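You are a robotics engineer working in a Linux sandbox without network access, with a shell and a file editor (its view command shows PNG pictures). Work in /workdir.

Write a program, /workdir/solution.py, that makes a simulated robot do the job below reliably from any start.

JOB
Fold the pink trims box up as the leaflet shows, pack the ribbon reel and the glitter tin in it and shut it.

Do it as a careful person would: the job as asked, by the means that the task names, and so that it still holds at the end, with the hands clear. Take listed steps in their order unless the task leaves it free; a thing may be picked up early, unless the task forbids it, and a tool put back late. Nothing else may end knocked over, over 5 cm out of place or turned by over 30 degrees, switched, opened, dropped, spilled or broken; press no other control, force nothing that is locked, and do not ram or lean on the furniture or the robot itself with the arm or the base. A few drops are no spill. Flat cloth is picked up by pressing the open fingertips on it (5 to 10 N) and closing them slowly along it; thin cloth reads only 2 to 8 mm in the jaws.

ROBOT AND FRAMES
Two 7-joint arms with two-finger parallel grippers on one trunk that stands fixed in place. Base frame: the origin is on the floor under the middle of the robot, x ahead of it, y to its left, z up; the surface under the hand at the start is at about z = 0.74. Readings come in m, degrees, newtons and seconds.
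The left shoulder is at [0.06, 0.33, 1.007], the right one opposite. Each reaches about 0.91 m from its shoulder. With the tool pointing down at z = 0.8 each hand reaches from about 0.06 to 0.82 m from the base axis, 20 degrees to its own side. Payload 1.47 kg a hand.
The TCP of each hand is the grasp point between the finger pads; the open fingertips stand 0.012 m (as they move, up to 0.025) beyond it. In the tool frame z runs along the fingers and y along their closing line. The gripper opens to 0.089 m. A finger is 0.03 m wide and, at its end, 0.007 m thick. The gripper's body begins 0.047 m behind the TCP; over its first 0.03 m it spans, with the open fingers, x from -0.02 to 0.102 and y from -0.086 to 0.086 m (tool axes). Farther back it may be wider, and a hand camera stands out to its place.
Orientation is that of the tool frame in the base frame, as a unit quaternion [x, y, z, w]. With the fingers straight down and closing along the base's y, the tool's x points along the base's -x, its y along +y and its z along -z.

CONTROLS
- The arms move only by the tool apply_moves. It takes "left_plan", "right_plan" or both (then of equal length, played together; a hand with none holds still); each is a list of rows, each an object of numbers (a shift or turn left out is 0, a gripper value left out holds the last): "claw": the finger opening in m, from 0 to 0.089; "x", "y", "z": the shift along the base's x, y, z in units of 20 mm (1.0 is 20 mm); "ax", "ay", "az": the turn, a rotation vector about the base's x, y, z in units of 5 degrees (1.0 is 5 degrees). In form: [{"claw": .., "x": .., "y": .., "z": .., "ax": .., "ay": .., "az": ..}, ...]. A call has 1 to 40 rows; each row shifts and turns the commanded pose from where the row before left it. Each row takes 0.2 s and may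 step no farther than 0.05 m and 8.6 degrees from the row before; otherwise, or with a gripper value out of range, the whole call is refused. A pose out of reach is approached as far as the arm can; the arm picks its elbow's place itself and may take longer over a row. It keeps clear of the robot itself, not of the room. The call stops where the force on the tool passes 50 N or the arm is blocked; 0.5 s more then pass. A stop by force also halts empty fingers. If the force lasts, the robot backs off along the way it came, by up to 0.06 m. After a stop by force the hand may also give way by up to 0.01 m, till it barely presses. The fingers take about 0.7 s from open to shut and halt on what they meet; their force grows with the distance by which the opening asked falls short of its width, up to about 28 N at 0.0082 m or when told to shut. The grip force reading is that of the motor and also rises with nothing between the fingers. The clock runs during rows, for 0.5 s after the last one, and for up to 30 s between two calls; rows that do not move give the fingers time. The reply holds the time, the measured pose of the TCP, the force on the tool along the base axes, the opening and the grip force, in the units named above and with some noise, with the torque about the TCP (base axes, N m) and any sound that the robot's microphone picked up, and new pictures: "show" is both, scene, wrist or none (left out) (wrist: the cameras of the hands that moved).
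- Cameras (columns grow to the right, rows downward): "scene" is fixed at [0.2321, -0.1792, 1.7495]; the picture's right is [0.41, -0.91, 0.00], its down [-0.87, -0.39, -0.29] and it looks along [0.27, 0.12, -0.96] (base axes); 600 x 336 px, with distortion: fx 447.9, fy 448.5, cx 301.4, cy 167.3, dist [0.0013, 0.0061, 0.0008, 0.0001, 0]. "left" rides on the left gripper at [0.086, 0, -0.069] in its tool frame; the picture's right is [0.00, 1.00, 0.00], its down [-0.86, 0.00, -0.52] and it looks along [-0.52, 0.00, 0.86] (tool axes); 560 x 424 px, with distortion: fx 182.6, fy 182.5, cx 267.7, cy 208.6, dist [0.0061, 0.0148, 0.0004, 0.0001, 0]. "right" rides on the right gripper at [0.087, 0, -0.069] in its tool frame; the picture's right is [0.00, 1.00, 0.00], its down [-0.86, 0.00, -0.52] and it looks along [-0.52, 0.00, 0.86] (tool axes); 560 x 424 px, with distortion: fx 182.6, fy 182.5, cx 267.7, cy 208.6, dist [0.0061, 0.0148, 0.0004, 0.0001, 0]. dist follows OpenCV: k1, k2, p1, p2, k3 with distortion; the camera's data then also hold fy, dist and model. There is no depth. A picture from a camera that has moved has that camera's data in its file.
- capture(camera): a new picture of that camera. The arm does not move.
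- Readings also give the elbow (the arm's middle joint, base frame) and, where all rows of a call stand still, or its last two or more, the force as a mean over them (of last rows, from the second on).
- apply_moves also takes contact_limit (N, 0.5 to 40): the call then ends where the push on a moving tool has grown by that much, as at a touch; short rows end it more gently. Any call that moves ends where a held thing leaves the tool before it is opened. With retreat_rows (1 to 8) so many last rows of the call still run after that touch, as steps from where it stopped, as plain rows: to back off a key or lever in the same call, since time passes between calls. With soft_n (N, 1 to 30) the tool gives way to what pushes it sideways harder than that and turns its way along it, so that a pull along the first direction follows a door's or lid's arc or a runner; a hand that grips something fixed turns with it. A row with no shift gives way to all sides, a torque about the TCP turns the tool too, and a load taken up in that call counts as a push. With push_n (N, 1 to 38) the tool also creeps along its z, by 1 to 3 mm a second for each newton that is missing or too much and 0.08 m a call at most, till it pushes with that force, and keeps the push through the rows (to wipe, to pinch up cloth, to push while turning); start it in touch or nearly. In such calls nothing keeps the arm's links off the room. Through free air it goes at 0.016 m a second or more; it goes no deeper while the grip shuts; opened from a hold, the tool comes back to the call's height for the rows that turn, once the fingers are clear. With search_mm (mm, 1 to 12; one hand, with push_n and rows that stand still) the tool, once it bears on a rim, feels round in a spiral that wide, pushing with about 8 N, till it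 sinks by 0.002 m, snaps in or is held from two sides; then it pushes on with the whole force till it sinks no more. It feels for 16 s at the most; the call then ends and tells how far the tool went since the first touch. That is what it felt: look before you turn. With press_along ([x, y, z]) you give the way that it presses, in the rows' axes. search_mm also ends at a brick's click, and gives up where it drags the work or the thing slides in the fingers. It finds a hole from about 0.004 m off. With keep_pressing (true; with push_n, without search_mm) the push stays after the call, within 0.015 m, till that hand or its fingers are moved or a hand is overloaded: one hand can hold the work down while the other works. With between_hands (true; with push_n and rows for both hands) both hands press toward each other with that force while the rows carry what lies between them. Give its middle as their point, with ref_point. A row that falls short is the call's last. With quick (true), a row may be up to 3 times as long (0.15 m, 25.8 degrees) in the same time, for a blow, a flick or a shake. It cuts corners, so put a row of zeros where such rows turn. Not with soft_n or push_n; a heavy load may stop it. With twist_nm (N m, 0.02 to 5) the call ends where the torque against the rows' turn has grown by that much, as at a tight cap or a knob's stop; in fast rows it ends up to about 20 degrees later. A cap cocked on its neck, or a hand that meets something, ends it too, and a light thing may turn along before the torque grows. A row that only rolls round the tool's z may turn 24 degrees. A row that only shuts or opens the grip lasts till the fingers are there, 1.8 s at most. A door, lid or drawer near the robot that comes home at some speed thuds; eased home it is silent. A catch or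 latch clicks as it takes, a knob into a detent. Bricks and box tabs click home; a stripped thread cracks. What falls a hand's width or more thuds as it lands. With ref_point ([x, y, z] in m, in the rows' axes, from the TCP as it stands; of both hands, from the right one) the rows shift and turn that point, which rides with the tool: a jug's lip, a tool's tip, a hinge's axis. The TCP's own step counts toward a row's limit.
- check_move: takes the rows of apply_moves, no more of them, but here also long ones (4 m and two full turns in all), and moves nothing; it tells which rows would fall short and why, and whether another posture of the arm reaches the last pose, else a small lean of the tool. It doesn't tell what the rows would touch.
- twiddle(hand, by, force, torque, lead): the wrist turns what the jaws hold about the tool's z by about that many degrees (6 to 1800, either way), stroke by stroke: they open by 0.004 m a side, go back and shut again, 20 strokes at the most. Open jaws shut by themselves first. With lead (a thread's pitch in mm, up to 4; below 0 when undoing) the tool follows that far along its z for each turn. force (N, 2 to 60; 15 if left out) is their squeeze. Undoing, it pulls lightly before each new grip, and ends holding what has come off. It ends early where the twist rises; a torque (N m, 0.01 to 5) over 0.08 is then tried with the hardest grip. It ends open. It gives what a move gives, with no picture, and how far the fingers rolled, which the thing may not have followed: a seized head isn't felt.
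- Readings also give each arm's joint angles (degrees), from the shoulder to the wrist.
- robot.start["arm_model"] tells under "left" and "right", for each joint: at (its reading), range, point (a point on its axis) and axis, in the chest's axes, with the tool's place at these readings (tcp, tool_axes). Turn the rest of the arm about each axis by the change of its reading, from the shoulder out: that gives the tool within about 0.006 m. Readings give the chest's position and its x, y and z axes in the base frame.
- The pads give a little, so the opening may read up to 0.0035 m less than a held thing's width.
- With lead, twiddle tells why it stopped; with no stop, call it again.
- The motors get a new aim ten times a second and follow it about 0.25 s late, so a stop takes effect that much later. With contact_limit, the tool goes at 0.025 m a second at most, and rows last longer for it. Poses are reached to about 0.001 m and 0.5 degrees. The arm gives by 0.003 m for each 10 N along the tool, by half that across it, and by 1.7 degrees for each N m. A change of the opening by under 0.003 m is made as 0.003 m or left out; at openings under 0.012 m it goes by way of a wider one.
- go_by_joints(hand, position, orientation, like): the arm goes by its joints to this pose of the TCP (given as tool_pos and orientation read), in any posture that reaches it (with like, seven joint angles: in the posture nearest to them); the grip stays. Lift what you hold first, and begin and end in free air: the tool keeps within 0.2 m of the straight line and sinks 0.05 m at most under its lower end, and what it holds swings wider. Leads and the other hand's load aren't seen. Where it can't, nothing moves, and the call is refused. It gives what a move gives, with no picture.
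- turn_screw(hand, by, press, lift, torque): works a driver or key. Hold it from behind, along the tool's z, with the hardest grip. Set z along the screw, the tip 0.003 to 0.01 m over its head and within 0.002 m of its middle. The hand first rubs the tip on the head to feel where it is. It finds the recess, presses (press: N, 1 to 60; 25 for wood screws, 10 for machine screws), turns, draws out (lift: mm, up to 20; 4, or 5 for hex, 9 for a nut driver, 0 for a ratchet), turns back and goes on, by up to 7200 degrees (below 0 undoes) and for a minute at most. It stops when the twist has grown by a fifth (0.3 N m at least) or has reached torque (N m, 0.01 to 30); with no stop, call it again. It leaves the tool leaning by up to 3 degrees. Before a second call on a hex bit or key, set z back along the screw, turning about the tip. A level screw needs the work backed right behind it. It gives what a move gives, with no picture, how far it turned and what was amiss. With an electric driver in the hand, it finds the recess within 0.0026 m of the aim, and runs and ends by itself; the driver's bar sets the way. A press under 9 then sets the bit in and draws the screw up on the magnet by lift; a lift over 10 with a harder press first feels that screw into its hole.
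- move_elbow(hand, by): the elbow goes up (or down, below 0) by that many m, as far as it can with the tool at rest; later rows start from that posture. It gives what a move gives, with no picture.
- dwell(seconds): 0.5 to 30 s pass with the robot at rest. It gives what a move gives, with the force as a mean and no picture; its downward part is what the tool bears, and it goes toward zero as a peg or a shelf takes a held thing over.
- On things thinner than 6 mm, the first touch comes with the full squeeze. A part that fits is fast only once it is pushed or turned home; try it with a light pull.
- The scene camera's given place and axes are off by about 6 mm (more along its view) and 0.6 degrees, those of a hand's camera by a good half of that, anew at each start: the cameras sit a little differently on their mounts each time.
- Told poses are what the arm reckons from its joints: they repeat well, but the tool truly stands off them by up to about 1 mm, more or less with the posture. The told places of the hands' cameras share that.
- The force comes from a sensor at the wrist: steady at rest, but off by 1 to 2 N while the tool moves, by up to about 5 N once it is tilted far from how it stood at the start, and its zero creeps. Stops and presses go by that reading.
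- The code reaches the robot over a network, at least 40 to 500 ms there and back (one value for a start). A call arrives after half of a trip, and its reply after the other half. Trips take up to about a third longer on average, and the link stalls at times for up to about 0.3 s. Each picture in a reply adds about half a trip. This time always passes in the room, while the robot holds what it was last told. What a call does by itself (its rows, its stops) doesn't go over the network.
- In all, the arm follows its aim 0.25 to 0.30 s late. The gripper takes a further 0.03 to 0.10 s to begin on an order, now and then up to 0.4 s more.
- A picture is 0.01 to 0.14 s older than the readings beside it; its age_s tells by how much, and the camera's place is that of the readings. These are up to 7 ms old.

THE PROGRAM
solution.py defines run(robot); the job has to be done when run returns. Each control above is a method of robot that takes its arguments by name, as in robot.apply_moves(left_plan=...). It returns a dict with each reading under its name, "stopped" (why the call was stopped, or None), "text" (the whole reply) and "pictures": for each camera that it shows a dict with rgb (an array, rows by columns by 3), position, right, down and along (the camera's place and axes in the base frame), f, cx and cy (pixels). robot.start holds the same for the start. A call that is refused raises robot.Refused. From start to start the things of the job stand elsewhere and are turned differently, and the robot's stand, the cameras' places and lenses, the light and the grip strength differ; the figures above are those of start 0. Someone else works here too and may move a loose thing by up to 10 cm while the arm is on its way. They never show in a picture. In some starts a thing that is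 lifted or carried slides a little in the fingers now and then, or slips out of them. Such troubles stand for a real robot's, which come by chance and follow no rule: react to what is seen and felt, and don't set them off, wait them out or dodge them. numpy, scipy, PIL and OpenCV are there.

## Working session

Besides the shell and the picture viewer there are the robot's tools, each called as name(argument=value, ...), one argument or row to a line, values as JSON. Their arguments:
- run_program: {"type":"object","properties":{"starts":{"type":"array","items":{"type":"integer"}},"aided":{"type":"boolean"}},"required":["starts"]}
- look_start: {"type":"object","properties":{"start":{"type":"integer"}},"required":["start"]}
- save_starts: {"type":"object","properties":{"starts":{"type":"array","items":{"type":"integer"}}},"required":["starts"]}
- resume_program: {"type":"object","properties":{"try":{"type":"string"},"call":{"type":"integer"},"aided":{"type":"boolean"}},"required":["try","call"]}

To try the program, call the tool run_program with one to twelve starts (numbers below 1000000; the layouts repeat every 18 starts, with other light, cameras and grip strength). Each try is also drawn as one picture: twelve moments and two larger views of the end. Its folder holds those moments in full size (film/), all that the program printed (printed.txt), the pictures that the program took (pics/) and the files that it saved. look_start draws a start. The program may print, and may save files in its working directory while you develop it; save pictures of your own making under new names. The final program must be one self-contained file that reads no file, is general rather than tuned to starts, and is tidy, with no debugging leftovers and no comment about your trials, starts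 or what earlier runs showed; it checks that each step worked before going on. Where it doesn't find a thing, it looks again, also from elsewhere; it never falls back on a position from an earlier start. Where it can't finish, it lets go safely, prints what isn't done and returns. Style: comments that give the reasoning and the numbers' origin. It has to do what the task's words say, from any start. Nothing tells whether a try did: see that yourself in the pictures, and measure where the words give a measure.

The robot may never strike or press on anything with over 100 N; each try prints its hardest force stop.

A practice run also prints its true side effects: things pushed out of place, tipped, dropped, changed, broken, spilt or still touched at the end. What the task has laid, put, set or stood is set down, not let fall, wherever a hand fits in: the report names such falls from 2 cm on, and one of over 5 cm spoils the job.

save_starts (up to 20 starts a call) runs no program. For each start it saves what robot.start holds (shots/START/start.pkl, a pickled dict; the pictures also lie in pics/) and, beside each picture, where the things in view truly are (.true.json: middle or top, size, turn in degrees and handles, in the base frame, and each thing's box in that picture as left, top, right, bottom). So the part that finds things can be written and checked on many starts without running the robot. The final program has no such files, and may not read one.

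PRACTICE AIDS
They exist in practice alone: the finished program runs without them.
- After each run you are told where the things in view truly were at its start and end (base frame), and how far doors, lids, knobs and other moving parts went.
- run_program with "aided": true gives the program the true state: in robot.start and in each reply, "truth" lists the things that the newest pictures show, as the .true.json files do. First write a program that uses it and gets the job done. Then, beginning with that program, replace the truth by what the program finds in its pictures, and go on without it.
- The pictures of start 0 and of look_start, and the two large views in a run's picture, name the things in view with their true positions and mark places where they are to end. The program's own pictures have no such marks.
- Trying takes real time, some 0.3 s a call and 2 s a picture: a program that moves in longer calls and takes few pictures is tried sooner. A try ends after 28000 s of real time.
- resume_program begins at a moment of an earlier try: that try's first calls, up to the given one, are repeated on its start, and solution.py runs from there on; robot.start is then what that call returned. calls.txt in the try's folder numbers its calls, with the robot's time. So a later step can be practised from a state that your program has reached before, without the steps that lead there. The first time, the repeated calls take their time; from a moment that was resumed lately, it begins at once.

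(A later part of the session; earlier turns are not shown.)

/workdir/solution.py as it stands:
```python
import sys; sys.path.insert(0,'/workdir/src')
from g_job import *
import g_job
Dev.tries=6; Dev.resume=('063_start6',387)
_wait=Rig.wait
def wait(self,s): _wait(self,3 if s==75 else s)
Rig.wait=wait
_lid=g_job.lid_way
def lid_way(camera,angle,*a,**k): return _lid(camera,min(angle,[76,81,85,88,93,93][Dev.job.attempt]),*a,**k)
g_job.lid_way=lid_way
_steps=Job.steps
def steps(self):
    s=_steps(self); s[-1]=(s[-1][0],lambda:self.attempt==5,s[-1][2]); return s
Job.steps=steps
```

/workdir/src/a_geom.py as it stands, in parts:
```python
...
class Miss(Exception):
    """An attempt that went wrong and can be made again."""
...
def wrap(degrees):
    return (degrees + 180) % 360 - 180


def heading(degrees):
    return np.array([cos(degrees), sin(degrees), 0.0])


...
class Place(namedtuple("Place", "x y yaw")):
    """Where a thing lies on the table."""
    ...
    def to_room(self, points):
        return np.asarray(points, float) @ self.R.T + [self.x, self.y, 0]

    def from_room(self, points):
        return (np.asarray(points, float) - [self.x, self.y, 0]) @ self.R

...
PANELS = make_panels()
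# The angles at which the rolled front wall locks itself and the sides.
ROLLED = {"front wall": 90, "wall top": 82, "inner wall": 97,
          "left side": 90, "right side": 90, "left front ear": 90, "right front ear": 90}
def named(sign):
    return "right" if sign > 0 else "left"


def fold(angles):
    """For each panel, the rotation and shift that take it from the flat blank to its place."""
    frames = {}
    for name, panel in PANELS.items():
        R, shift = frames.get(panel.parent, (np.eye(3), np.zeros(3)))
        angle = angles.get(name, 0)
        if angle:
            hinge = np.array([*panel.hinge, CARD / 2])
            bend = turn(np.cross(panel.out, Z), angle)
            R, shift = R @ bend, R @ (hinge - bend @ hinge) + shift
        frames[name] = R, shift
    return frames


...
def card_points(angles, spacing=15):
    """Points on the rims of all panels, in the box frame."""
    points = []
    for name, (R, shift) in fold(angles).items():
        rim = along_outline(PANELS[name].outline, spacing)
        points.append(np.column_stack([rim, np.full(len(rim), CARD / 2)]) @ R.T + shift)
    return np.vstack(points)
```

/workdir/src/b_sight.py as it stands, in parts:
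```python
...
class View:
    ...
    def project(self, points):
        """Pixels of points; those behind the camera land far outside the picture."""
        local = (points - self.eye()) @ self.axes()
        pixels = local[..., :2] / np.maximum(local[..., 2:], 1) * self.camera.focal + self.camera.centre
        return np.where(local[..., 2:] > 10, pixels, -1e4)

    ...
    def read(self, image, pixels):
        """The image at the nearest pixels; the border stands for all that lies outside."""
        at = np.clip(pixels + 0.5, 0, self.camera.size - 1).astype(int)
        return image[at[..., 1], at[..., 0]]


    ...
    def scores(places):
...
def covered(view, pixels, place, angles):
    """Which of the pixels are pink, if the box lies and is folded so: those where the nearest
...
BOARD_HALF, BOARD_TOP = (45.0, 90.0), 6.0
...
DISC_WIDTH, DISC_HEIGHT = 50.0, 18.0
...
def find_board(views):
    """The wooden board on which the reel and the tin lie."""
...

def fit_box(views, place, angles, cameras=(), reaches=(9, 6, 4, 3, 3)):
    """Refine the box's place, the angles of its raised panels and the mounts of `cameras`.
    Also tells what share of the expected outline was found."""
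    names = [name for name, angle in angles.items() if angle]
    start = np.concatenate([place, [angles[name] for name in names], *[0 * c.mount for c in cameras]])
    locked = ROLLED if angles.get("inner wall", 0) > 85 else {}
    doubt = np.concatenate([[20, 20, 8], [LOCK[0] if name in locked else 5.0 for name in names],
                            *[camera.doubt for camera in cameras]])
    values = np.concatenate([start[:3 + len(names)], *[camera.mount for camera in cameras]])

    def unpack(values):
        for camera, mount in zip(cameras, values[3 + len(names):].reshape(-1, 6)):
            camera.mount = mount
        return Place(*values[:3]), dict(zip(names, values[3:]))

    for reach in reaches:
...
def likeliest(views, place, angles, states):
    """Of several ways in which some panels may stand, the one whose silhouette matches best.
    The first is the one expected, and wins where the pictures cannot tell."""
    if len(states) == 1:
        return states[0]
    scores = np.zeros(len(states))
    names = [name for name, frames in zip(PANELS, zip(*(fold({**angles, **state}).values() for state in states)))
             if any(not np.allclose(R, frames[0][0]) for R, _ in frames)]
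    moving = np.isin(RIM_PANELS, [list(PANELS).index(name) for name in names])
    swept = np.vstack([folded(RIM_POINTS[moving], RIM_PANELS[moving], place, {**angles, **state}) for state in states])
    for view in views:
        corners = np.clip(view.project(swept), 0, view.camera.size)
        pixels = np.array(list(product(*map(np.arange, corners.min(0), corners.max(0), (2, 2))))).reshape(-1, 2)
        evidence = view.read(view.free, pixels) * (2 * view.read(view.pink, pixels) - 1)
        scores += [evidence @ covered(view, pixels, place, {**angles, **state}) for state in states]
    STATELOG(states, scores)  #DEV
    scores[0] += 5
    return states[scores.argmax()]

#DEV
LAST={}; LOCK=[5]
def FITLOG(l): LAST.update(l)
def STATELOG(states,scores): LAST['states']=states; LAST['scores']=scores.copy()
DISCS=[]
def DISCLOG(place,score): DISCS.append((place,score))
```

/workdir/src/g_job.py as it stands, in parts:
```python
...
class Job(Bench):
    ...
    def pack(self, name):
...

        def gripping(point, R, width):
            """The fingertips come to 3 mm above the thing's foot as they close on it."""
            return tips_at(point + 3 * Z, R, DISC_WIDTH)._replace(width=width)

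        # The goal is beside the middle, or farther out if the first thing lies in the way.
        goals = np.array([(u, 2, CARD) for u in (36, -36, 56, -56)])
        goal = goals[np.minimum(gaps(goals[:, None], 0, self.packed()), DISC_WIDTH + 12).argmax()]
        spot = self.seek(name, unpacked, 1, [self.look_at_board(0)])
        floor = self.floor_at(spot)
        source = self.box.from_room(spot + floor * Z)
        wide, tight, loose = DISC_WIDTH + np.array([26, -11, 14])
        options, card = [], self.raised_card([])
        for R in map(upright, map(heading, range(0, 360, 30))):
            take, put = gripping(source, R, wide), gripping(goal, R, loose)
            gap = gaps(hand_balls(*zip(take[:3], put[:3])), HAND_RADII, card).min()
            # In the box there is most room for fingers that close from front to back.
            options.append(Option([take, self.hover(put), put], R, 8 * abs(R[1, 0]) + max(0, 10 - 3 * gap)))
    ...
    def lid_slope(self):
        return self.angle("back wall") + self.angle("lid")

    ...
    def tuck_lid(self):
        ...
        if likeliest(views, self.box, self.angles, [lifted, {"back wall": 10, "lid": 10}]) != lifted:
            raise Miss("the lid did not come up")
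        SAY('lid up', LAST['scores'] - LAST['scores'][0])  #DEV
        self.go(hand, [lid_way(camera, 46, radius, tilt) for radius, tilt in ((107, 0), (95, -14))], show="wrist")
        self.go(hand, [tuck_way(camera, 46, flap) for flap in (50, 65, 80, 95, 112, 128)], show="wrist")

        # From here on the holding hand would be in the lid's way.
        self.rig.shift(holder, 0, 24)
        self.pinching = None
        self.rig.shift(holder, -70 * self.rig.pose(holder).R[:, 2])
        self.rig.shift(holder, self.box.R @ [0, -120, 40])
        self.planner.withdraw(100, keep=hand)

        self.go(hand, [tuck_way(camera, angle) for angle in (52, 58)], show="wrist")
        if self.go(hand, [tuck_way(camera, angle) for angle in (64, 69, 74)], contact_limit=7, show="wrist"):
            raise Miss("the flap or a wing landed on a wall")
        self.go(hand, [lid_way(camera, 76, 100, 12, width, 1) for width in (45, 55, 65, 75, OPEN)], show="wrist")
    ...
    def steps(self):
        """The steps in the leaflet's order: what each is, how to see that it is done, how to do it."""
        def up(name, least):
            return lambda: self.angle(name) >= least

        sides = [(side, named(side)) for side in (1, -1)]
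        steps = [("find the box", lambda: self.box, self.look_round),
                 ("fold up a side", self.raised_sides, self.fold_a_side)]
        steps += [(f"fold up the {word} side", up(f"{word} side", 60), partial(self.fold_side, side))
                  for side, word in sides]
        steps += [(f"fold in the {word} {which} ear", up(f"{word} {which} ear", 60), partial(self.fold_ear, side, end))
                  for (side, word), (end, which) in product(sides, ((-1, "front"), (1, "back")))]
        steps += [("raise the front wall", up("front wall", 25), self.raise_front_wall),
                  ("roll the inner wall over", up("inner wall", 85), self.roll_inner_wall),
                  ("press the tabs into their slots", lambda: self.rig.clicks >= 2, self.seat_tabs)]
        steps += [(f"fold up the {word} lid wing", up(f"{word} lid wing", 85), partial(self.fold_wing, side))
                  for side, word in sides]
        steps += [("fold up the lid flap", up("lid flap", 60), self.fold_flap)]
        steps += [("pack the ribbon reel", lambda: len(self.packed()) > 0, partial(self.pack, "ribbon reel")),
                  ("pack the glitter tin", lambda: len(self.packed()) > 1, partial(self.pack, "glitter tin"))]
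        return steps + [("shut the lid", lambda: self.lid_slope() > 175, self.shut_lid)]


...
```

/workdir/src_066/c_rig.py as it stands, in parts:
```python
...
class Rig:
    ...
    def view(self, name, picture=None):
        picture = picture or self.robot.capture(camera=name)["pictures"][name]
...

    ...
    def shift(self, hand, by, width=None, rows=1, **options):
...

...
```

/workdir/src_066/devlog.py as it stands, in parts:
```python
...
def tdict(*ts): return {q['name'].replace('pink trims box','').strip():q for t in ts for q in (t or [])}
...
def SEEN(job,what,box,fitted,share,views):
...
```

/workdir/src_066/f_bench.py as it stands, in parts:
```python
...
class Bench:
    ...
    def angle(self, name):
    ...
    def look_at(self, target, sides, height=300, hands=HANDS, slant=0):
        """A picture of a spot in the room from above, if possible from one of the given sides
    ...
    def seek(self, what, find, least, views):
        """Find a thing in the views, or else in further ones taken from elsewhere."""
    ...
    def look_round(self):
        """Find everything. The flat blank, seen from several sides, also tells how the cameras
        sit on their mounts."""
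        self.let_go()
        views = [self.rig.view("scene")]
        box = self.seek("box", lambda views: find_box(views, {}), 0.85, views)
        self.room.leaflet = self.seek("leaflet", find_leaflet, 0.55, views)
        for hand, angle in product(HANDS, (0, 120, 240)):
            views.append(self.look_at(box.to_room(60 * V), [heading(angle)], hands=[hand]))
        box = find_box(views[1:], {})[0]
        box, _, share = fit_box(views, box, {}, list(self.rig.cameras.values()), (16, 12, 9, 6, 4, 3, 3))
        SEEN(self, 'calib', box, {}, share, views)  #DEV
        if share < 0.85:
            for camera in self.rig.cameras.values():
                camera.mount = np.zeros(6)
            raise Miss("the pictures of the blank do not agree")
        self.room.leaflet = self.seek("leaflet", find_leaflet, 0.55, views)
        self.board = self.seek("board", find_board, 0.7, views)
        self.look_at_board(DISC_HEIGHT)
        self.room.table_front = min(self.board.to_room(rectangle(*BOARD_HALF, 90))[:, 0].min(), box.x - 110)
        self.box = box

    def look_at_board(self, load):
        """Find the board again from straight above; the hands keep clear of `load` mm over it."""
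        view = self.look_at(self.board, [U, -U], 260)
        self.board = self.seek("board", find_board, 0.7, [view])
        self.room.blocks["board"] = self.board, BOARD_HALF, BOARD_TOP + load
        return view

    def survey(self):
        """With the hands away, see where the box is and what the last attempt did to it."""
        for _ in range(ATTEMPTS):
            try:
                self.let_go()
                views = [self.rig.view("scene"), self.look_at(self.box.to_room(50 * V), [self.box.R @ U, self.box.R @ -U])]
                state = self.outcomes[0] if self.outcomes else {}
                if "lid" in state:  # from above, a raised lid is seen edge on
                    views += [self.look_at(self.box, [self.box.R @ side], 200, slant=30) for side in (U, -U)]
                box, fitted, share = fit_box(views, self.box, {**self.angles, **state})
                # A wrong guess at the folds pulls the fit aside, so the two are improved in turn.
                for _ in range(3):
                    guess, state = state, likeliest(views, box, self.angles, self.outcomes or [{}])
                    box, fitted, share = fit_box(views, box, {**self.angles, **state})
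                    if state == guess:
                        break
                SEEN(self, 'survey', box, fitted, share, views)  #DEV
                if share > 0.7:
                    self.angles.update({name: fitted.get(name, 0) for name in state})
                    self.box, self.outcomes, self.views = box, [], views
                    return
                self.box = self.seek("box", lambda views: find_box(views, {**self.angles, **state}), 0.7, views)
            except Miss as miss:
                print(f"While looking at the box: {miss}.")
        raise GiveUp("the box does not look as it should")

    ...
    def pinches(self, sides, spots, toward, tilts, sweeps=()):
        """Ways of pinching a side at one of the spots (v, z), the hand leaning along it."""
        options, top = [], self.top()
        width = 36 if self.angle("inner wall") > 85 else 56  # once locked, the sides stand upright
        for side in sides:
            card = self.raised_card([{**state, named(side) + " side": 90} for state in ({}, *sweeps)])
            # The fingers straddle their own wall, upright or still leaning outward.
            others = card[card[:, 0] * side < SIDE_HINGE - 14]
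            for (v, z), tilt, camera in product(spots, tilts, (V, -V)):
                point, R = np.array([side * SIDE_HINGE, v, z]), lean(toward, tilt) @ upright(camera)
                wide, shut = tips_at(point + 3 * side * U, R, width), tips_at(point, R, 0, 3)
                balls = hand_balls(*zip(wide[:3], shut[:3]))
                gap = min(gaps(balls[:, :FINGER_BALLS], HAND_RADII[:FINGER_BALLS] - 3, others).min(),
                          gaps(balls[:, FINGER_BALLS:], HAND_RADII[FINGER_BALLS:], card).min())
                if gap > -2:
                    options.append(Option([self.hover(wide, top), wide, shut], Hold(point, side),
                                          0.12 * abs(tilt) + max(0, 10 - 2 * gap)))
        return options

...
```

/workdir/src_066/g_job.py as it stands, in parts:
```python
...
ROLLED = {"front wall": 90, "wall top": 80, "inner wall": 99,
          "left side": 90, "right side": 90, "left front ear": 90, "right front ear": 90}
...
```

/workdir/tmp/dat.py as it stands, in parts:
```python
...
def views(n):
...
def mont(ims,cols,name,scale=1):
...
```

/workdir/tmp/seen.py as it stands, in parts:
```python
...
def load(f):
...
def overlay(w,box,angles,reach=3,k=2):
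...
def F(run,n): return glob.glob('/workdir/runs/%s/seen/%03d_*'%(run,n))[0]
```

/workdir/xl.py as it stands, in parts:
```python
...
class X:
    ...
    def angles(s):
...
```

```bash
cd /workdir; cat > tmp/gl.py <<'EOF'
from seen import *
b_sight.LOCK[0]=1.0
rng=np.random.default_rng(0)
fs=sorted(glob.glob('/workdir/runs/066*/seen/*glance*')); fs=[fs[i] for i in rng.permutation(len(fs))[:int(sys.argv[1])]]
def agree(view,box,angles):
    pix=view.project(box.to_room(card_points(angles,40)))
    c=np.clip(pix,0,view.camera.size)
    pixels=np.array(list(product(*map(np.arange,np.maximum(c.min(0)-30,0),c.max(0)+30,(5,5))))).reshape(-1,2)
    pixels=pixels[view.read(view.free,pixels)]
    a=covered(view,pixels,box,angles); b=view.read(view.pink,pixels)>0.5
    return (a&b).sum()/max(1,(a|b).sum()), (a&b).sum()/max(1,a.sum())
for f in fs:
    d=load(f); A=dict(d['angles']); V_=d['VS']
    if d['pinching']: A[named(d['pinching'][1])+' side']=90
    o=f[14:26]+f[-14:-11]
    for k in range(5):
        sh=np.zeros(3) if k==0 else heading(rng.uniform(0,360) if k%2 else d['box'].yaw+90*rng.integers(4))*rng.uniform(15,100 if k>2 else 40)
        b0=Place(*(np.array(d['box'])+sh))
        box,fitted,share=max((fit_box(V_,b0,A,reaches=r) for r in((5,3,3),(12,9,6,4,3))),key=lambda f:f[2])
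        size=np.linalg.norm(np.subtract(box,b0)*[1,1,2]); ok=share>=0.55 and size<=15
        err=np.hypot(box.x-d['B'].x,box.y-d['B'].y)
        o+=' | %s%3.0f %.2f e%.0f %.2f,%.2f'%('*' if ok else ' ',np.linalg.norm(sh),share,err,*agree(V_[0],box,{**A,**fitted}))
    print(o,flush=True)
EOF
cd tmp; timeout 570 python gl.py 200 > gl.txt; python - <<'EOF'
import re,numpy as np
good=[];bad=[];n=0
for l in open('/workdir/tmp/gl.txt'):
    P=[(p[0]=='*',*map(float,re.findall(r'[\d.]+',p))) for p in l.strip().split(' | ')[1:]]
    good.append(P[0]); n+=4; bad+=[p for p in P[1:] if p[0] and p[3]>6]
good=np.array(good); bad=np.array(bad); np.set_printoptions(precision=2,suppress=True,linewidth=150)
print(len(good),'rejected',(good[:,0]==0).sum()); print(np.percentile(good[:,2:],[0,2,10,50],axis=0)); print('false accepts',len(bad),'of',n); print(np.percentile(bad[:,1:],[50,75,90,100],axis=0))
EOF
```

```text
200 rejected 0
[[0.63 0.   0.75 0.83]
 [0.64 0.   0.81 0.9 ]
 [0.74 0.   0.89 0.93]
 [0.9  1.   0.96 0.99]]
false accepts 11 of 800
[[28.    0.63 32.    0.86  0.94]
 [33.    0.66 38.    0.89  0.95]
 [38.    0.67 47.    0.91  0.96]
 [49.    0.73 51.    0.94  0.99]]
```

```bash
cd /workdir; cat > tmp/lock2.py <<'EOF'
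from seen import *
b_sight.LOCK[0]=1.0
fs=[F('068_start6',447),F('068_start6',484),F('063_start6',427-1)] if 0 else []
for f in sorted(glob.glob('/workdir/runs/06[238]*/seen/*survey*')):
    d=pickle.load(open(f,'rb')); T=tdict(*[v['truth'] for v in d['views']])
    if d['outcomes'] and 'lid' in d['outcomes'][0] and 10<T.get('back wall',{}).get('now',0)<80: fs.append(f)
print(len(fs))
def A0(views,box,A): return fit_box(views,box,A)
def A1(views,box,A): return max((fit_box(views,box,A,reaches=r) for r in((5,3,3),(14,9,6,4,3))),key=lambda f:f[2])
def A2(views,box,A): return fit_box(views,box,A,reaches=(14,11,9,6,4,3,3))
for f in fs[-7:]:
    d=load(f); B=d['B']
    for dv in (0,-12,12):
      o=f[14:26]+f[-14:-11]+' true %.0f+%.0f %3d'%(d['T']['back wall']['now'],d['T'].get('lid',{}).get('now',-1),dv)
      for fit in (A0,A1,A2):
        A={**d['angles'],**ROLLED}; views=d['VS']; state=d['outcomes'][0]
        box,fitted,share=fit(views,Place(*B.to_room([0,dv,0])[:2],B.yaw),{**A,**state})
        for _ in range(3):
            guess,state=state,likeliest(views,box,A,d['outcomes'])
            box,fitted,share=fit(views,box,{**A,**state})
            if state==guess: break
        e=B.from_room([box.x,box.y,0])[:2]
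        o+=' | %s %.2f %.0f+%.0f'%(e,share,fitted.get('back wall',0),fitted.get('lid',0))
      print(o,flush=True)
EOF
cd tmp; timeout 575 python lock2.py
```

```text
13
062_start6/s430 true 47+34   0 | [-1.1 -4.8] 0.61 70+0 | [-1.2 -2.4] 0.85 40+41 | [-1.2 -2.4] 0.87 40+41
062_start6/s430 true 47+34 -12 | [-1.1 -4.8] 0.61 70+0 | [-1.2 -2.4] 0.85 40+41 | [-1.2 -2.4] 0.87 40+41
062_start6/s430 true 47+34  12 | [-1.1 -4.8] 0.61 70+0 | [-1.  -4.7] 0.61 70+0 | [-1.2 -2.4] 0.87 40+41
062_start6/s481 true 47+38   0 | [ 0.1 -2.5] 0.86 44+40 | [ 0.1 -2.5] 0.86 44+40 | [ 0.1 -2.5] 0.86 44+40
062_start6/s481 true 47+38 -12 | [ 0.1 -2.5] 0.86 44+40 | [ 0.1 -2.5] 0.86 44+40 | [ 0.1 -2.5] 0.86 44+40
062_start6/s481 true 47+38  12 | [ 0.1 -2.5] 0.86 44+40 | [ 0.1 -2.5] 0.86 44+40 | [ 0.1 -2.5] 0.86 44+40
062_start6/s516 true 47+40   0 | [ 0.1 -2.5] 0.86 45+41 | [ 0.1 -2.4] 0.86 45+41 | [ 0.1 -2.5] 0.86 45+41
062_start6/s516 true 47+40 -12 | [ 0.1 -2.5] 0.86 45+41 | [ 0.1 -2.4] 0.86 45+41 | [ 0.1 -2.5] 0.86 45+41
062_start6/s516 true 47+40  12 | [ 0.1 -2.5] 0.86 45+41 | [ 0.1 -2.4] 0.86 45+41 | [ 0.1 -2.5] 0.86 45+41
062_start6/s551 true 47+40   0 | [ 0.5 -2.3] 0.88 45+41 | [ 0.5 -2.3] 0.88 45+41 | [ 0.5 -2.3] 0.88 45+41
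062_start6/s551 true 47+40 -12 | [ 0.5 -2.3] 0.88 45+41 | [ 0.5 -2.3] 0.88 45+41 | [ 0.5 -2.3] 0.88 45+41
062_start6/s551 true 47+40  12 | [ 0.5 -2.3] 0.88 45+41 | [ 0.6 -2.3] 0.88 45+41 | [ 0.5 -2.3] 0.88 45+41
063_start6/s427 true 46+34   0 | [-1.3 -5.1] 0.62 70+0 | [-1.5 -2. ] 0.85 40+41 | [-1.4 -2.1] 0.86 40+41
063_start6/s427 true 46+34 -12 | [-1.4 -2.1] 0.85 40+41 | [-1.3 -4. ] 0.63 70+0 | [-1.4 -4.6] 0.62 70+0
063_start6/s427 true 46+34  12 | [-1.4 -2.1] 0.85 40+41 | [-1.5 -2. ] 0.85 40+41 | [-1.4 -2.1] 0.86 40+41
068_start6/s447 true 46+43   0 | [-0.2 -1.9] 0.87 42+48 | [-0.3 -1.8] 0.87 42+48 | [-0.2 -1.9] 0.87 42+48
068_start6/s447 true 46+43 -12 | [-0.2 -1.9] 0.87 42+48 | [-0.3 -1.9] 0.87 42+48 | [-0.2 -1.9] 0.87 42+48
068_start6/s447 true 46+43  12 | [-0.2 -1.9] 0.87 42+48 | [-0.3 -1.8] 0.86 42+48 | [-0.2 -1.8] 0.87 42+48
068_start6/s484 true 47+44   0 | [-0.3 -2. ] 0.88 41+49 | [-0.3 -2. ] 0.89 41+49 | [-0.3 -2. ] 0.88 41+49
068_start6/s484 true 47+44 -12 | [-0.3 -2. ] 0.88 41+49 | [-0.3 -2. ] 0.89 41+50 | [-0.3 -2. ] 0.88 41+49
068_start6/s484 true 47+44  12 | [-0.3 -2. ] 0.88 41+49 | [-0.3 -2. ] 0.89 41+49 | [-0.3 -2. ] 0.88 41+50
```

```bash
cd /workdir; python - <<'EOF'
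p='src/b_sight.py'; s=open(p).read()
s=s.replace('''    locked = ROLLED if angles.get("inner wall", 0) > 85 else {}
    doubt = np.concatenate([[20, 20, 8], [LOCK[0] if name in locked else 5.0 for name in names],
''','''    locked = ROLLED if angles.get("inner wall", 0) > 85 else {}
    doubt = np.concatenate([[20, 20, 8], [1.0 if name in locked else 5.0 for name in names],
''')
s=s.replace("LAST={}; LOCK=[5]","LAST={}")
s=s.replace("cameras=(), reaches=(9, 6, 4, 3, 3)","cameras=(), reaches=(12, 9, 6, 4, 3, 3)")
s=s.replace('''    return states[scores.argmax()]
''','''    return states[scores.argmax()]


def recognise(views, place, angles, states):
    """Which of several states the box is in, and its fit. A wrong guess at the folds pulls the
    fit aside, so guess and fit are improved in turn; a state that fits badly is ruled out."""
    tried, state = [], states[0]
    while len(tried) < 6:
        place, fitted, share = fit_box(views, place, {**angles, **state})
        tried.append((state, place, fitted, share))
        states = [each for each in states if each is not state or share > 0.8]
        if not states:
            break
        state = likeliest(views, place, angles, states)
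        for result in tried:
            if result[0] is state:
                return result
    return max(tried, key=lambda result: result[3])
''')
open(p,'w').write(s)
p='src/f_bench.py'; s=open(p).read()
a=s.index('                state = self.outcomes[0] if self.outcomes else {}'); b=s.index("                SEEN(self, 'survey'")
s=s[:a]+'''                if self.outcomes and "lid" in self.outcomes[0]:  # from above, a raised lid is seen edge on
                    views += [self.look_at(self.box, [self.box.R @ side], 200, slant=30) for side in (U, -U)]
                state, box, fitted, share = recognise(views, self.box, self.angles, self.outcomes or [{}])
'''+s[b:]
open(p,'w').write(s)
EOF
cat > tmp/rec.py <<'EOF'
from seen import *
rng=np.random.default_rng(int(sys.argv[2]))
fs=sorted(glob.glob('/workdir/runs/06[2368]*/seen/*survey*')); odd=[]
for f in fs:
    d=pickle.load(open(f,'rb')); T=tdict(*[v['truth'] for v in d['views']])
    if d['outcomes'] and any(n in T and abs(T[n]['now']-a)>16 for n,a in d['outcomes'][0].items()): odd.append(f)
fs=odd if sys.argv[1]=='odd' else [fs[i] for i in rng.permutation(len(fs))[:int(sys.argv[1])]]
E=[]
for f in fs:
    d=load(f); B=d['B']; A=d['angles']
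    if A.get('inner wall',0)>85: A={**A,**ROLLED}
    t=time.time(); state,box,fitted,share=recognise(d['VS'],d['box'],A,d['outcomes'] or [{}]); t=time.time()-t
    e=B.from_room([box.x,box.y,0])[:2]; E.append([*e,wrap(box.yaw-B.yaw),share,t])
    ea=max([abs(fitted.get(n,0)-d['T'][n]['now']) for n in state if n in d['T']],default=0)
    if sys.argv[1]=='odd' or np.abs(e).max()>2.5 or ea>9 or share<0.82: print(f[14:26],f[-14:-11],e,'%.2f'%share,' '.join('%.0f/%.0f'%(fitted.get(n,0),d['T'].get(n,{}).get('now',-1)) for n in state),flush=True)
E=np.array(E); np.set_printoptions(precision=2); print(len(E),E.mean(0),E.std(0),np.abs(E).max(0))
EOF
cd tmp; export OMP_NUM_THREADS=1; (timeout 570 python rec.py odd 0 > r1.txt 2>&1 &); timeout 570 python rec.py 160 0 > r2.txt 2>&1; cat r1.txt; echo; cat r2.txt
```

```text
062_start10/ 255 [0.3 1. ] 0.96 43/49 48/53 37/13
062_start11/ 053 [-0.1  0.3] 0.99 0/0
062_start14/ 411 [-0.1 -1.6] 0.89 42/46 39/36 81/78
062_start15/ 427 [ 0.3 -2. ] 0.93 43/46 38/35 81/78
062_start16/ 471 [-1.3  0.3] 0.88 44/46 38/35 73/77
062_start16/ 506 [-1.5  0.1] 0.89 43/47 41/38 71/77
062_start16/ 541 [-0.8  0.1] 0.89 44/47 43/40 72/77
062_start16/ 577 [-0.7 -1.4] 0.89 43/47 44/40 71/77
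062_start17/ 285 [0.3 0.8] 0.92 57/59
062_start17/ 302 [0.4 0.8] 0.94 58/59
062_start17/ 319 [0.2 0.6] 0.92 57/59
062_start17/ 336 [0.2 0.5] 0.90 58/59
062_start6/s 430 [-1.2 -2.4] 0.87 40/47 41/34 70/77
062_start6/s 481 [ 0.1 -2.5] 0.86 44/47 40/38 78/77
062_start6/s 516 [ 0.1 -2.5] 0.86 45/47 41/40 77/77
062_start6/s 551 [ 0.5 -2.3] 0.88 45/47 41/40 78/77
062_start7/s 272 [0.3 0.6] 0.94 59/58
062_start7/s 289 [0.4 0.6] 0.95 59/58
062_start7/s 310 [0.4 0.5] 0.95 61/61
063_start11/ 053 [-0.1  0.2] 0.98 0/0
063_start13/ 055 [-0.4  0.1] 0.98 0/4
063_start6/s 427 [-1.4 -2.1] 0.86 40/46 41/34 70/77
063_start8/s 079 [0.8 0.9] 0.96 0/0
063_start8/s 481 [ 0.6 -1.6] 0.77 14/4 0/17 79/76

062_start15/ 470 [0.1 0.3] 0.87 84/88 92/94 91/85 87/98 90/99 79/90 85/-1
063_start9/s 422 [ 0.1 -4.4] 0.86 
063_start6/s 443 [ 1.5 -1.8] 0.81 
066_start215 403 [-1.6 -3.1] 0.93 
066_start202 464 [-0.2 -3.3] 0.91 81/88 96/94 90/86 89/99 91/99 90/91 90/91
063_start8/s 549 [ 0.7 -1.3] 0.81 3/4 17/18 73/76
063_start5/s 454 [ 0.2 -2.2] 0.92 82/88 96/94 90/86 91/99 89/99 90/90 90/90
062_start6/s 481 [ 0.1 -2.5] 0.86 44/47 40/38 78/77
066_start206 514 [-1.3  0.6] 0.89 84/88 90/94 91/86 90/99 90/99 85/91 85/-1
062_start11/ 452 [ 0.1 -3.3] 0.91 
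063_start9/s 487 [ 0.1 -0.9] 0.88 83/88 94/94 90/86 90/98 91/98 85/90 79/90
063_start16/ 478 [-1.7  0.3] 0.88 84/88 92/94 91/86 90/98 85/98 79/90 81/90
160 [-0.07 -0.17 -0.01  0.94  0.64] [0.68 1.1  0.16 0.04 1.83] [ 2.22  4.39  0.73  1.   12.13]
```

```bash
cd /workdir; grep -h "^#422 survey" runs/063_start9/dev.txt | cut -c1-220; grep -h "^#403 survey" runs/066_start215/dev.txt | cut -c1-220;  grep -h "^#452 survey" runs/062_start11/dev.txt | cut -c1-220; cat > tmp/r3.py <<'EOF'
from seen import *
ims=[]
for r,n in (('063_start9',422),('066_start215',403)):
    d=load(F(r,n)); B=d['B']; A={**d['angles'],**ROLLED}; print(B.from_room([*d['box'][:2],0]),{k:round(v) for k,v in A.items()})
    for reaches in ((5,3,3),(9,6,4,3,3),(12,9,6,4,3,3)):
        box,fitted,share=fit_box(d['VS'],d['box'],A,reaches=reaches); print(B.from_room([box.x,box.y,0])[:2],'%.2f'%share,{k:round(v) for k,v in fitted.items()})
    for w in d['VS']:
        im=overlay(w,box,fitted,k=2); c=(w.project(B.to_room([0,90,20]))*2).astype(int); c=np.clip(c,300,[im.shape[1]-300,im.shape[0]-300]); ims.append(im[c[1]-300:c[1]+300,c[0]-300:c[0]+300])
mont(ims,2,'m.png',0.9)
EOF
cd tmp; python r3.py
```

```text
#422 survey 520 -114 179.4 share 0.90/482 err[-0.  -4.3] 0.2 | FW=92/90 WT=82/81 IW=99/98 LF=69/77 RS=89/90 RLW=98/98 RBE=87/88 RFE=86/? LS=90/90 LLW=98/98 LBE=88/87 LFE=85/90
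#403 survey 447 -32 179.8 share 0.92/388 err[-1.8 -0.7] -0.3 | FW=86/90 WT=81/82 IW=99/97 LF=76/77 RS=89/90 RLW=98/98 RBE=93/93 RFE=84/90 LS=90/89 LLW=99/98 LBE=93/93 LFE=88/90
#452 survey 558 -60 180.2 share 0.93/441 err[ 0.1 -0.7] -0.0 | FW=87/90 WT=86/82 IW=105/97 LF=75/? RS=90/90 RLW=99/99 RBE=82/83 RFE=84/90 LS=90/90 LLW=99/? LBE=89/89 LFE=82/90
[-0.  -4.4  0. ] {'right side': 90, 'left side': 90, 'right front ear': 90, 'right back ear': 88, 'left front ear': 90, 'left back ear': 88, 'front wall': 90, 'wall top': 82, 'inner wall': 97, 'right lid wing': 98, 'left lid wing': 98, 'lid flap': 74}
[ 0.2 -0.2] 0.92 {'right side': 90, 'left side': 90, 'right front ear': 90, 'right back ear': 87, 'left front ear': 90, 'left back ear': 88, 'front wall': 89, 'wall top': 82, 'inner wall': 97, 'right lid wing': 98, 'left lid wing': 98, 'lid flap': 76}
[ 0.2 -0.1] 0.93 {'right side': 90, 'left side': 90, 'right front ear': 90, 'right back ear': 87, 'left front ear': 90, 'left back ear': 88, 'front wall': 89, 'wall top': 82, 'inner wall': 97, 'right lid wing': 98, 'left lid wing': 97, 'lid flap': 76}
[ 0.2 -0.2] 0.93 {'right side': 90, 'left side': 90, 'right front ear': 90, 'right back ear': 87, 'left front ear': 90, 'left back ear': 88, 'front wall': 89, 'wall top': 82, 'inner wall': 97, 'right lid wing': 98, 'left lid wing': 97, 'lid flap': 76}
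[ 0.3 -3.1  0. ] {'right side': 90, 'left side': 90, 'right front ear': 90, 'right back ear': 93, 'left front ear': 90, 'left back ear': 93, 'front wall': 90, 'wall top': 82, 'inner wall': 97, 'right lid wing': 98, 'left lid wing': 98, 'lid flap': 74}
[-1.6 -3. ] 0.93 {'right side': 89, 'left side': 90, 'right front ear': 90, 'right back ear': 91, 'left front ear': 90, 'left back ear': 92, 'front wall': 90, 'wall top': 82, 'inner wall': 97, 'right lid wing': 98, 'left lid wing': 99, 'lid flap': 72}
[-1.6 -3.1] 0.93 {'right side': 89, 'left side': 90, 'right front ear': 89, 'right back ear': 91, 'left front ear': 90, 'left back ear': 92, 'front wall': 90, 'wall top': 82, 'inner wall': 97, 'right lid wing': 98, 'left lid wing': 99, 'lid flap': 72}
[-1.6 -3.1] 0.93 {'right side': 89, 'left side': 90, 'right front ear': 90, 'right back ear': 91, 'left front ear': 90, 'left back ear': 92, 'front wall': 90, 'wall top': 82, 'inner wall': 97, 'right lid wing': 98, 'left lid wing': 99, 'lid flap': 72}
```

View /workdir/tmp/m.png

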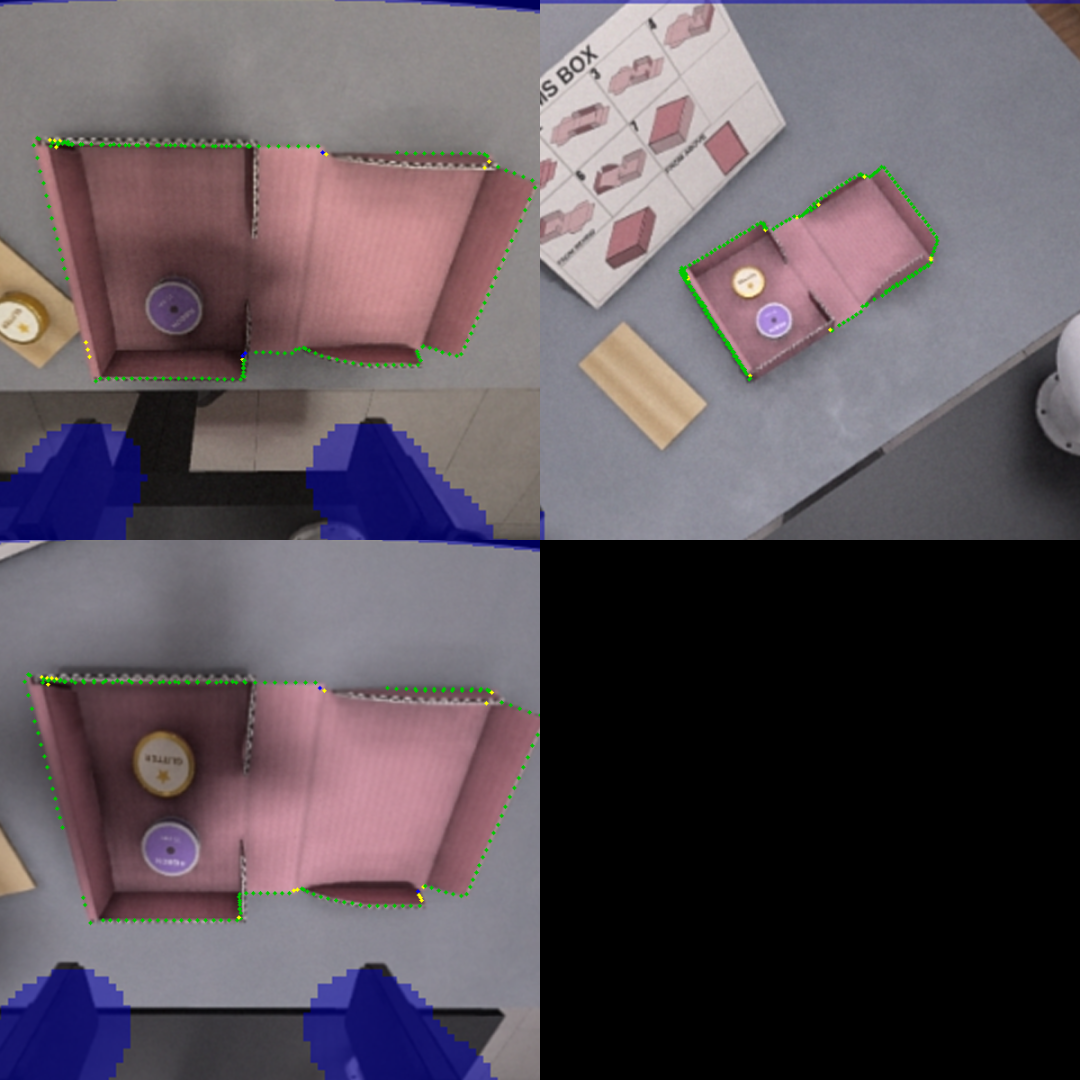

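```bash
cd /workdir; sed -i 's/\[1.0 if name in locked/[LOCK[0] if name in locked/; s/^LAST={}/LAST={}; LOCK=[1.0]/' src/b_sight.py; cat > tmp/lock3.py <<'EOF'
from seen import *
import collections
rng=np.random.default_rng(1); R=collections.defaultdict(list)
fs=[]
for f in sorted(glob.glob('/workdir/runs/%s*/seen/*survey*'%sys.argv[1])):
    d=pickle.load(open(f,'rb'))
    if d['angles'].get('inner wall',0)>85 and not (d['outcomes'] and 'lid' in d['outcomes'][0]): fs.append(f)
for f in fs:
    d=load(f); B=d['B']
    for lock,fw in ((5.,90),(2.,90),(1.,90),(2.,88),(1.,88),(1.,87)):
        b_sight.LOCK[0]=lock; A={**d['angles'],**ROLLED,'front wall':fw,**(d['outcomes'] or [{}])[0]}
        box,fitted,share=fit_box(d['VS'],d['box'],A)
        R[lock,fw].append([*B.from_room([box.x,box.y,0])[:2],wrap(box.yaw-B.yaw),share,fitted['front wall']])
np.set_printoptions(precision=2)
for k,v in sorted(R.items()): v=np.array(v); print(k,len(v),'mean',v.mean(0),'sd',v.std(0),'max',np.abs(v).max(0)[:3],'>2:',(np.abs(v[:,1])>2).sum())
EOF
cd tmp; export OMP_NUM_THREADS=1; (timeout 570 python lock3.py 063 > r1.txt 2>&1 &); timeout 570 python lock3.py 066 > r2.txt 2>&1; sleep 15; cat r1.txt; echo; cat r2.txt
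```

```text
(1.0, 87) 79 mean [-0.12 -0.22  0.03  0.92 87.28] sd [0.8  1.06 0.17 0.03 0.43] max [2.26 2.69 0.36] >2: 6
(1.0, 88) 79 mean [-0.13 -0.36  0.03  0.93 87.83] sd [0.79 1.03 0.16 0.03 0.39] max [2.25 2.45 0.36] >2: 4
(1.0, 90) 79 mean [-0.13 -1.16  0.04  0.92 89.04] sd [0.79 1.37 0.18 0.03 0.64] max [2.26 5.36 0.39] >2: 18
(2.0, 88) 79 mean [-0.18 -0.55  0.02  0.93 87.9 ] sd [0.81 1.22 0.17 0.03 0.9 ] max [2.51 5.09 0.36] >2: 8
(2.0, 90) 79 mean [-0.18 -0.81  0.02  0.92 88.43] sd [0.8  1.48 0.18 0.03 1.05] max [2.4  5.31 0.38] >2: 11
(5.0, 90) 79 mean [-0.21 -0.63  0.01  0.93 87.98] sd [0.82 1.42 0.18 0.03 1.41] max [2.55 5.25 0.36] >2: 11
068_start6/s 447 [-0.2 -1.9] 0.87 42/46 48/43 70/77
068_start6/s 484 [-0.3 -2. ] 0.88 41/47 50/44 69/76
31 [-0.01 -0.6  -0.1   0.9   5.05] [0.64 1.21 0.32 0.06 5.18] [ 1.48  2.51  0.73  0.99 17.65]

(1.0, 87) 78 mean [-0.19  0.12 -0.05  0.92 87.04] sd [0.83 1.03 0.17 0.03 0.58] max [1.78 2.78 0.43] >2: 7
(1.0, 88) 78 mean [-0.17 -0.08 -0.04  0.92 87.69] sd [0.83 1.01 0.17 0.03 0.5 ] max [1.79 3.48 0.43] >2: 6
(1.0, 90) 78 mean [-0.16 -0.53 -0.03  0.92 88.92] sd [0.84 0.85 0.17 0.03 0.58] max [1.75 3.09 0.41] >2: 3
(2.0, 88) 78 mean [-0.27 -0.01 -0.06  0.92 87.34] sd [0.88 1.16 0.18 0.03 1.02] max [1.91 3.81 0.46] >2: 7
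(2.0, 90) 78 mean [-0.26 -0.17 -0.05  0.92 88.06] sd [0.87 1.02 0.18 0.03 1.05] max [1.88 3.5  0.45] >2: 5
(5.0, 90) 78 mean [-0.35  0.05 -0.08  0.92 87.31] sd [0.95 1.09 0.19 0.03 1.43] max [2.15 2.62 0.48] >2: 9
```

```bash
cd /workdir; sed -i 's/\[LOCK\[0\] if name in locked/[1.0 if name in locked/; s/^LAST={}; LOCK=\[1.0\]/LAST={}/' src/b_sight.py; python - <<'EOF'
p='src/a_geom.py'; s=open(p).read()
s=s.replace('''# The angles at which the rolled front wall locks itself and the sides.
ROLLED = {"front wall": 90,''','''# The rolled front wall locks itself and the sides, at these angles by its outline.
ROLLED = {"front wall": 88,''')
s=s.replace('''def fold(angles):''','''def is_rolled(angles):
    return angles.get("inner wall", 0) > 85


def fold(angles):''')
open(p,'w').write(s)
p='src/b_sight.py'; s=open(p).read()
s=s.replace('''ROLLED if angles.get("inner wall", 0) > 85 else {}''','ROLLED if is_rolled(angles) else {}')
open(p,'w').write(s)
p='src/f_bench.py'; s=open(p).read()
s=s.replace('''36 if self.angle("inner wall") > 85 else 56''','36 if is_rolled(self.angles) else 56')
s=s.replace('''        self.room.leaflet = self.seek("leaflet", find_leaflet, 0.55, views)
        for hand, angle''','''        for hand, angle''')
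open(p,'w').write(s)
p='src/g_job.py'; s=open(p).read()
s=s.replace('''up("inner wall", 85), self.roll''','lambda: is_rolled(self.angles), self.roll')
s=s.replace("self.lid_slope() > 175","self.lid_slope() > 172.5")
open(p,'w').write(s)
EOF
cat > tmp/brd.py <<'EOF'
from seen import *
rng=np.random.default_rng(1); fs=sorted(glob.glob('/workdir/runs/06[36]*/seen/*survey*')); E=[]
for i in rng.permutation(len(fs))[:150]:
    d=load(fs[i]); t=time.time(); p,s=find_board(d['VS'][:2]); t=time.time()-t; q=d['T'].get('ribbon board')
    e=np.hypot(p.x-q['centre'][0]*1000,p.y-q['centre'][1]*1000) if q else -1; ey=wrap(2*(p.yaw-q['yaw']))/2 if q else 0
    E.append([s,e,abs(ey),t])
    if e>6 or e<0 or abs(ey)>4 or s<0.8: print(fs[i][14:],'%.2f %.0f %.0f'%(s,e,ey))
np.set_printoptions(precision=2); print(np.percentile(E,[0,10,50,90,100],axis=0))
EOF
cd tmp; timeout 570 python brd.py
```

```text
063_start16/seen/204_survey.pkl 0.99 -1 0
063_start16/seen/391_survey.pkl 0.97 -1 0
063_start8/seen/254_survey.pkl 0.76 2 -1
066_start202/seen/166_survey.pkl 0.97 -1 0
063_start12/seen/305_survey.pkl 0.62 9 -1
066_start202/seen/056_survey.pkl 0.96 -1 0
063_start16/seen/231_survey.pkl 0.99 -1 0
063_start16/seen/181_survey.pkl 0.99 -1 0
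063_start16/seen/320_survey.pkl 0.99 -1 0
066_start206/seen/228_survey.pkl 0.63 5 -0
066_start202/seen/396_survey.pkl 0.99 -1 0
066_start202/seen/120_survey.pkl 0.97 -1 0
066_start202/seen/258_survey.pkl 0.97 -1 0
066_start202/seen/273_survey.pkl 0.93 -1 0
066_start202/seen/098_survey.pkl 0.97 -1 0
[[ 0.62 -1.    0.    0.18]
 [ 0.93  0.24  0.01  0.18]
 [ 0.98  1.63  0.5   0.19]
 [ 1.    3.34  1.82  0.2 ]
 [ 1.    8.88  3.09  0.22]]
```

```bash
cd /workdir; python - <<'EOF'
p='src/f_bench.py'; s=open(p).read()
s=s.replace('''    def look_at_board(self, load):
        """Find the board again from straight above; the hands keep clear of `load` mm over it."""
        view = self.look_at(self.board, [U, -U], 260)
        self.board = self.seek("board", find_board, 0.7, [view])
        self.room.blocks["board"] = self.board, BOARD_HALF, BOARD_TOP + load
        return view
''','''    def note_board(self, board, load=DISC_HEIGHT):
        """Hands and box keep clear of the board, and of `load` mm over it."""
        self.board = board
        self.room.blocks["board"] = board, BOARD_HALF, BOARD_TOP + load
''')
s=s.replace('''        self.board = self.seek("board", find_board, 0.7, views)
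        self.look_at_board(DISC_HEIGHT)
''','''        self.note_board(self.seek("board", find_board, 0.8, views))
''')
s=s.replace('''                    self.box, self.outcomes, self.views = box, [], views
                    return
''','''                    self.box, self.outcomes, self.views = box, [], views
                    board, score = find_board(views[:2])  # someone may have moved it
                    if score > 0.85:
                        self.note_board(board)
                    return
''')
open(p,'w').write(s)
p='src/g_job.py'; s=open(p).read()
s=s.replace('''        spot = self.seek(name, unpacked, 1, [self.look_at_board(0)])
''','''        spot = self.seek(name, unpacked, 1, [self.look_at(self.board, [U, -U], 260)])
        self.note_board(self.board, 0)
''')
open(p,'w').write(s)
EOF
cat > tmp/brd2.py <<'EOF'
from seen import *
for r,n in(('066_start202',166),('063_start16',204)):
    d=load(F(r,n)); print(find_board(d['VS'][:2]))
for f in sorted(glob.glob('/workdir/runs/06[346]*/seen/*calib*')):
    d=load(f); p,s=find_board(d['VS']); q=d['T'].get('ribbon board')
    print('%.2f:%s'%(s,'%.0f/%.0f'%(np.hypot(p.x-q['centre'][0]*1000,p.y-q['centre'][1]*1000),wrap(2*(p.yaw-q['yaw']))/2) if q else '?'),end=' ')
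EOF
cd tmp; python brd2.py; grep -o "ribbon board middle[^;]*" ../runs/063_start16/*.txt | head -2; python - <<'EOF'
import json,glob
for f in glob.glob('/workdir/shots/16/pics/*.true.json'):
    print([q['centre'] for q in json.load(open(f))['things'] if 'board' in q['name']])
EOF
```

```text
(Place(x=np.float64(519.8571428571429), y=np.float64(5.785714285714286), yaw=np.float64(97.95535714285714)), np.float64(0.9698593979156521))
(Place(x=np.float64(556.1086956521739), y=np.float64(62.608695652173914), yaw=np.float64(2.641304347826087)), np.float64(0.9900793641631366))
0.94:2/1 0.96:2/1 0.96:4/1 0.89:0/-1 0.97:3/-0 0.92:4/0 0.94:1/-2 0.97:2/0 0.92:3/-1 0.93:1/-1 0.99:3/-1 0.92:1/1 0.94:0/1 0.95:6/0 0.94:3/-1 0.96:3/1 0.93:4/1 0.96:3/1 0.91:3/-0 0.93:3/-0 0.94:1/-0 0.92:1/-1 0.88:1/-2 0.92:0/-0 0.95:3/0 0.94:3/0 0.92:1/0 0.93:2/-2 0.94:3/1 1.00:0/-1 0.88:1/-0 0.98:6/-1 0.99:3/1 0.91:4/1 0.98:1/2 0.92:2/-0 [[0.556, 0.063, 0.743]]
[[0.556, 0.063, 0.743]]
[[0.556, 0.063, 0.743]]
```

```bash
cd /workdir; cat > tmp/faults.py <<'EOF'
import sys; sys.path.insert(0,'/workdir/src')
from g_job import *
import g_job,f_bench
Dev.tries=6
R=[None]
_run=g_job.run
def run(robot):
    R[0]=np.random.default_rng(int(np.asarray(robot.start['pictures']['scene']['rgb']).sum())); _run(robot)
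_step=f_bench.STEP
def STEP(job,what):
    _step(job,what); r=R[0]; Dev.what=what; Dev.fault=None
    if job.attempt==0 and job.box and r.random()<0.22:
        d=heading(r.uniform(0,360))*r.uniform(20,100); d[2]=r.uniform(-15,15)
        job.box=Place(*(np.array(job.box)+d)); SAY('FAULT box',d)
    elif job.attempt==0 and 'pack' in what:
        Dev.fault=r.choice(['moved','drop','drop']); Dev.part=r.uniform(0,1)
f_bench.STEP=STEP
_find=g_job.find_discs
def find_discs(view,floor,allowed):
    s=_find(view,floor,allowed)
    if Dev.fault=='moved' and sys._getframe(1).f_code.co_name=='pack' and s:
        d=heading(R[0].uniform(0,360))*R[0].uniform(10,50); SAY('FAULT disc',d); Dev.fault=None; return [s[0]+d]
    return s
g_job.find_discs=find_discs
_go=Job.go
def go(self,hand,ways,**o):
    if Dev.fault=='drop' and o.get('holding'):
        Dev.fault=None; a,b=ways; SAY('FAULT drop %.2f'%Dev.part)
        _go(self,hand,[a,a._replace(p=a.p+(b.p-a.p)*Dev.part)],**o); self.rig.shift(hand,0,66); self.rig.shift(hand,0,39)
        raise Miss('the held thing left the tool')
    return _go(self,hand,ways,**o)
Job.go=go
EOF
cp tmp/faults.py solution.py
```

```text
(no output)
```

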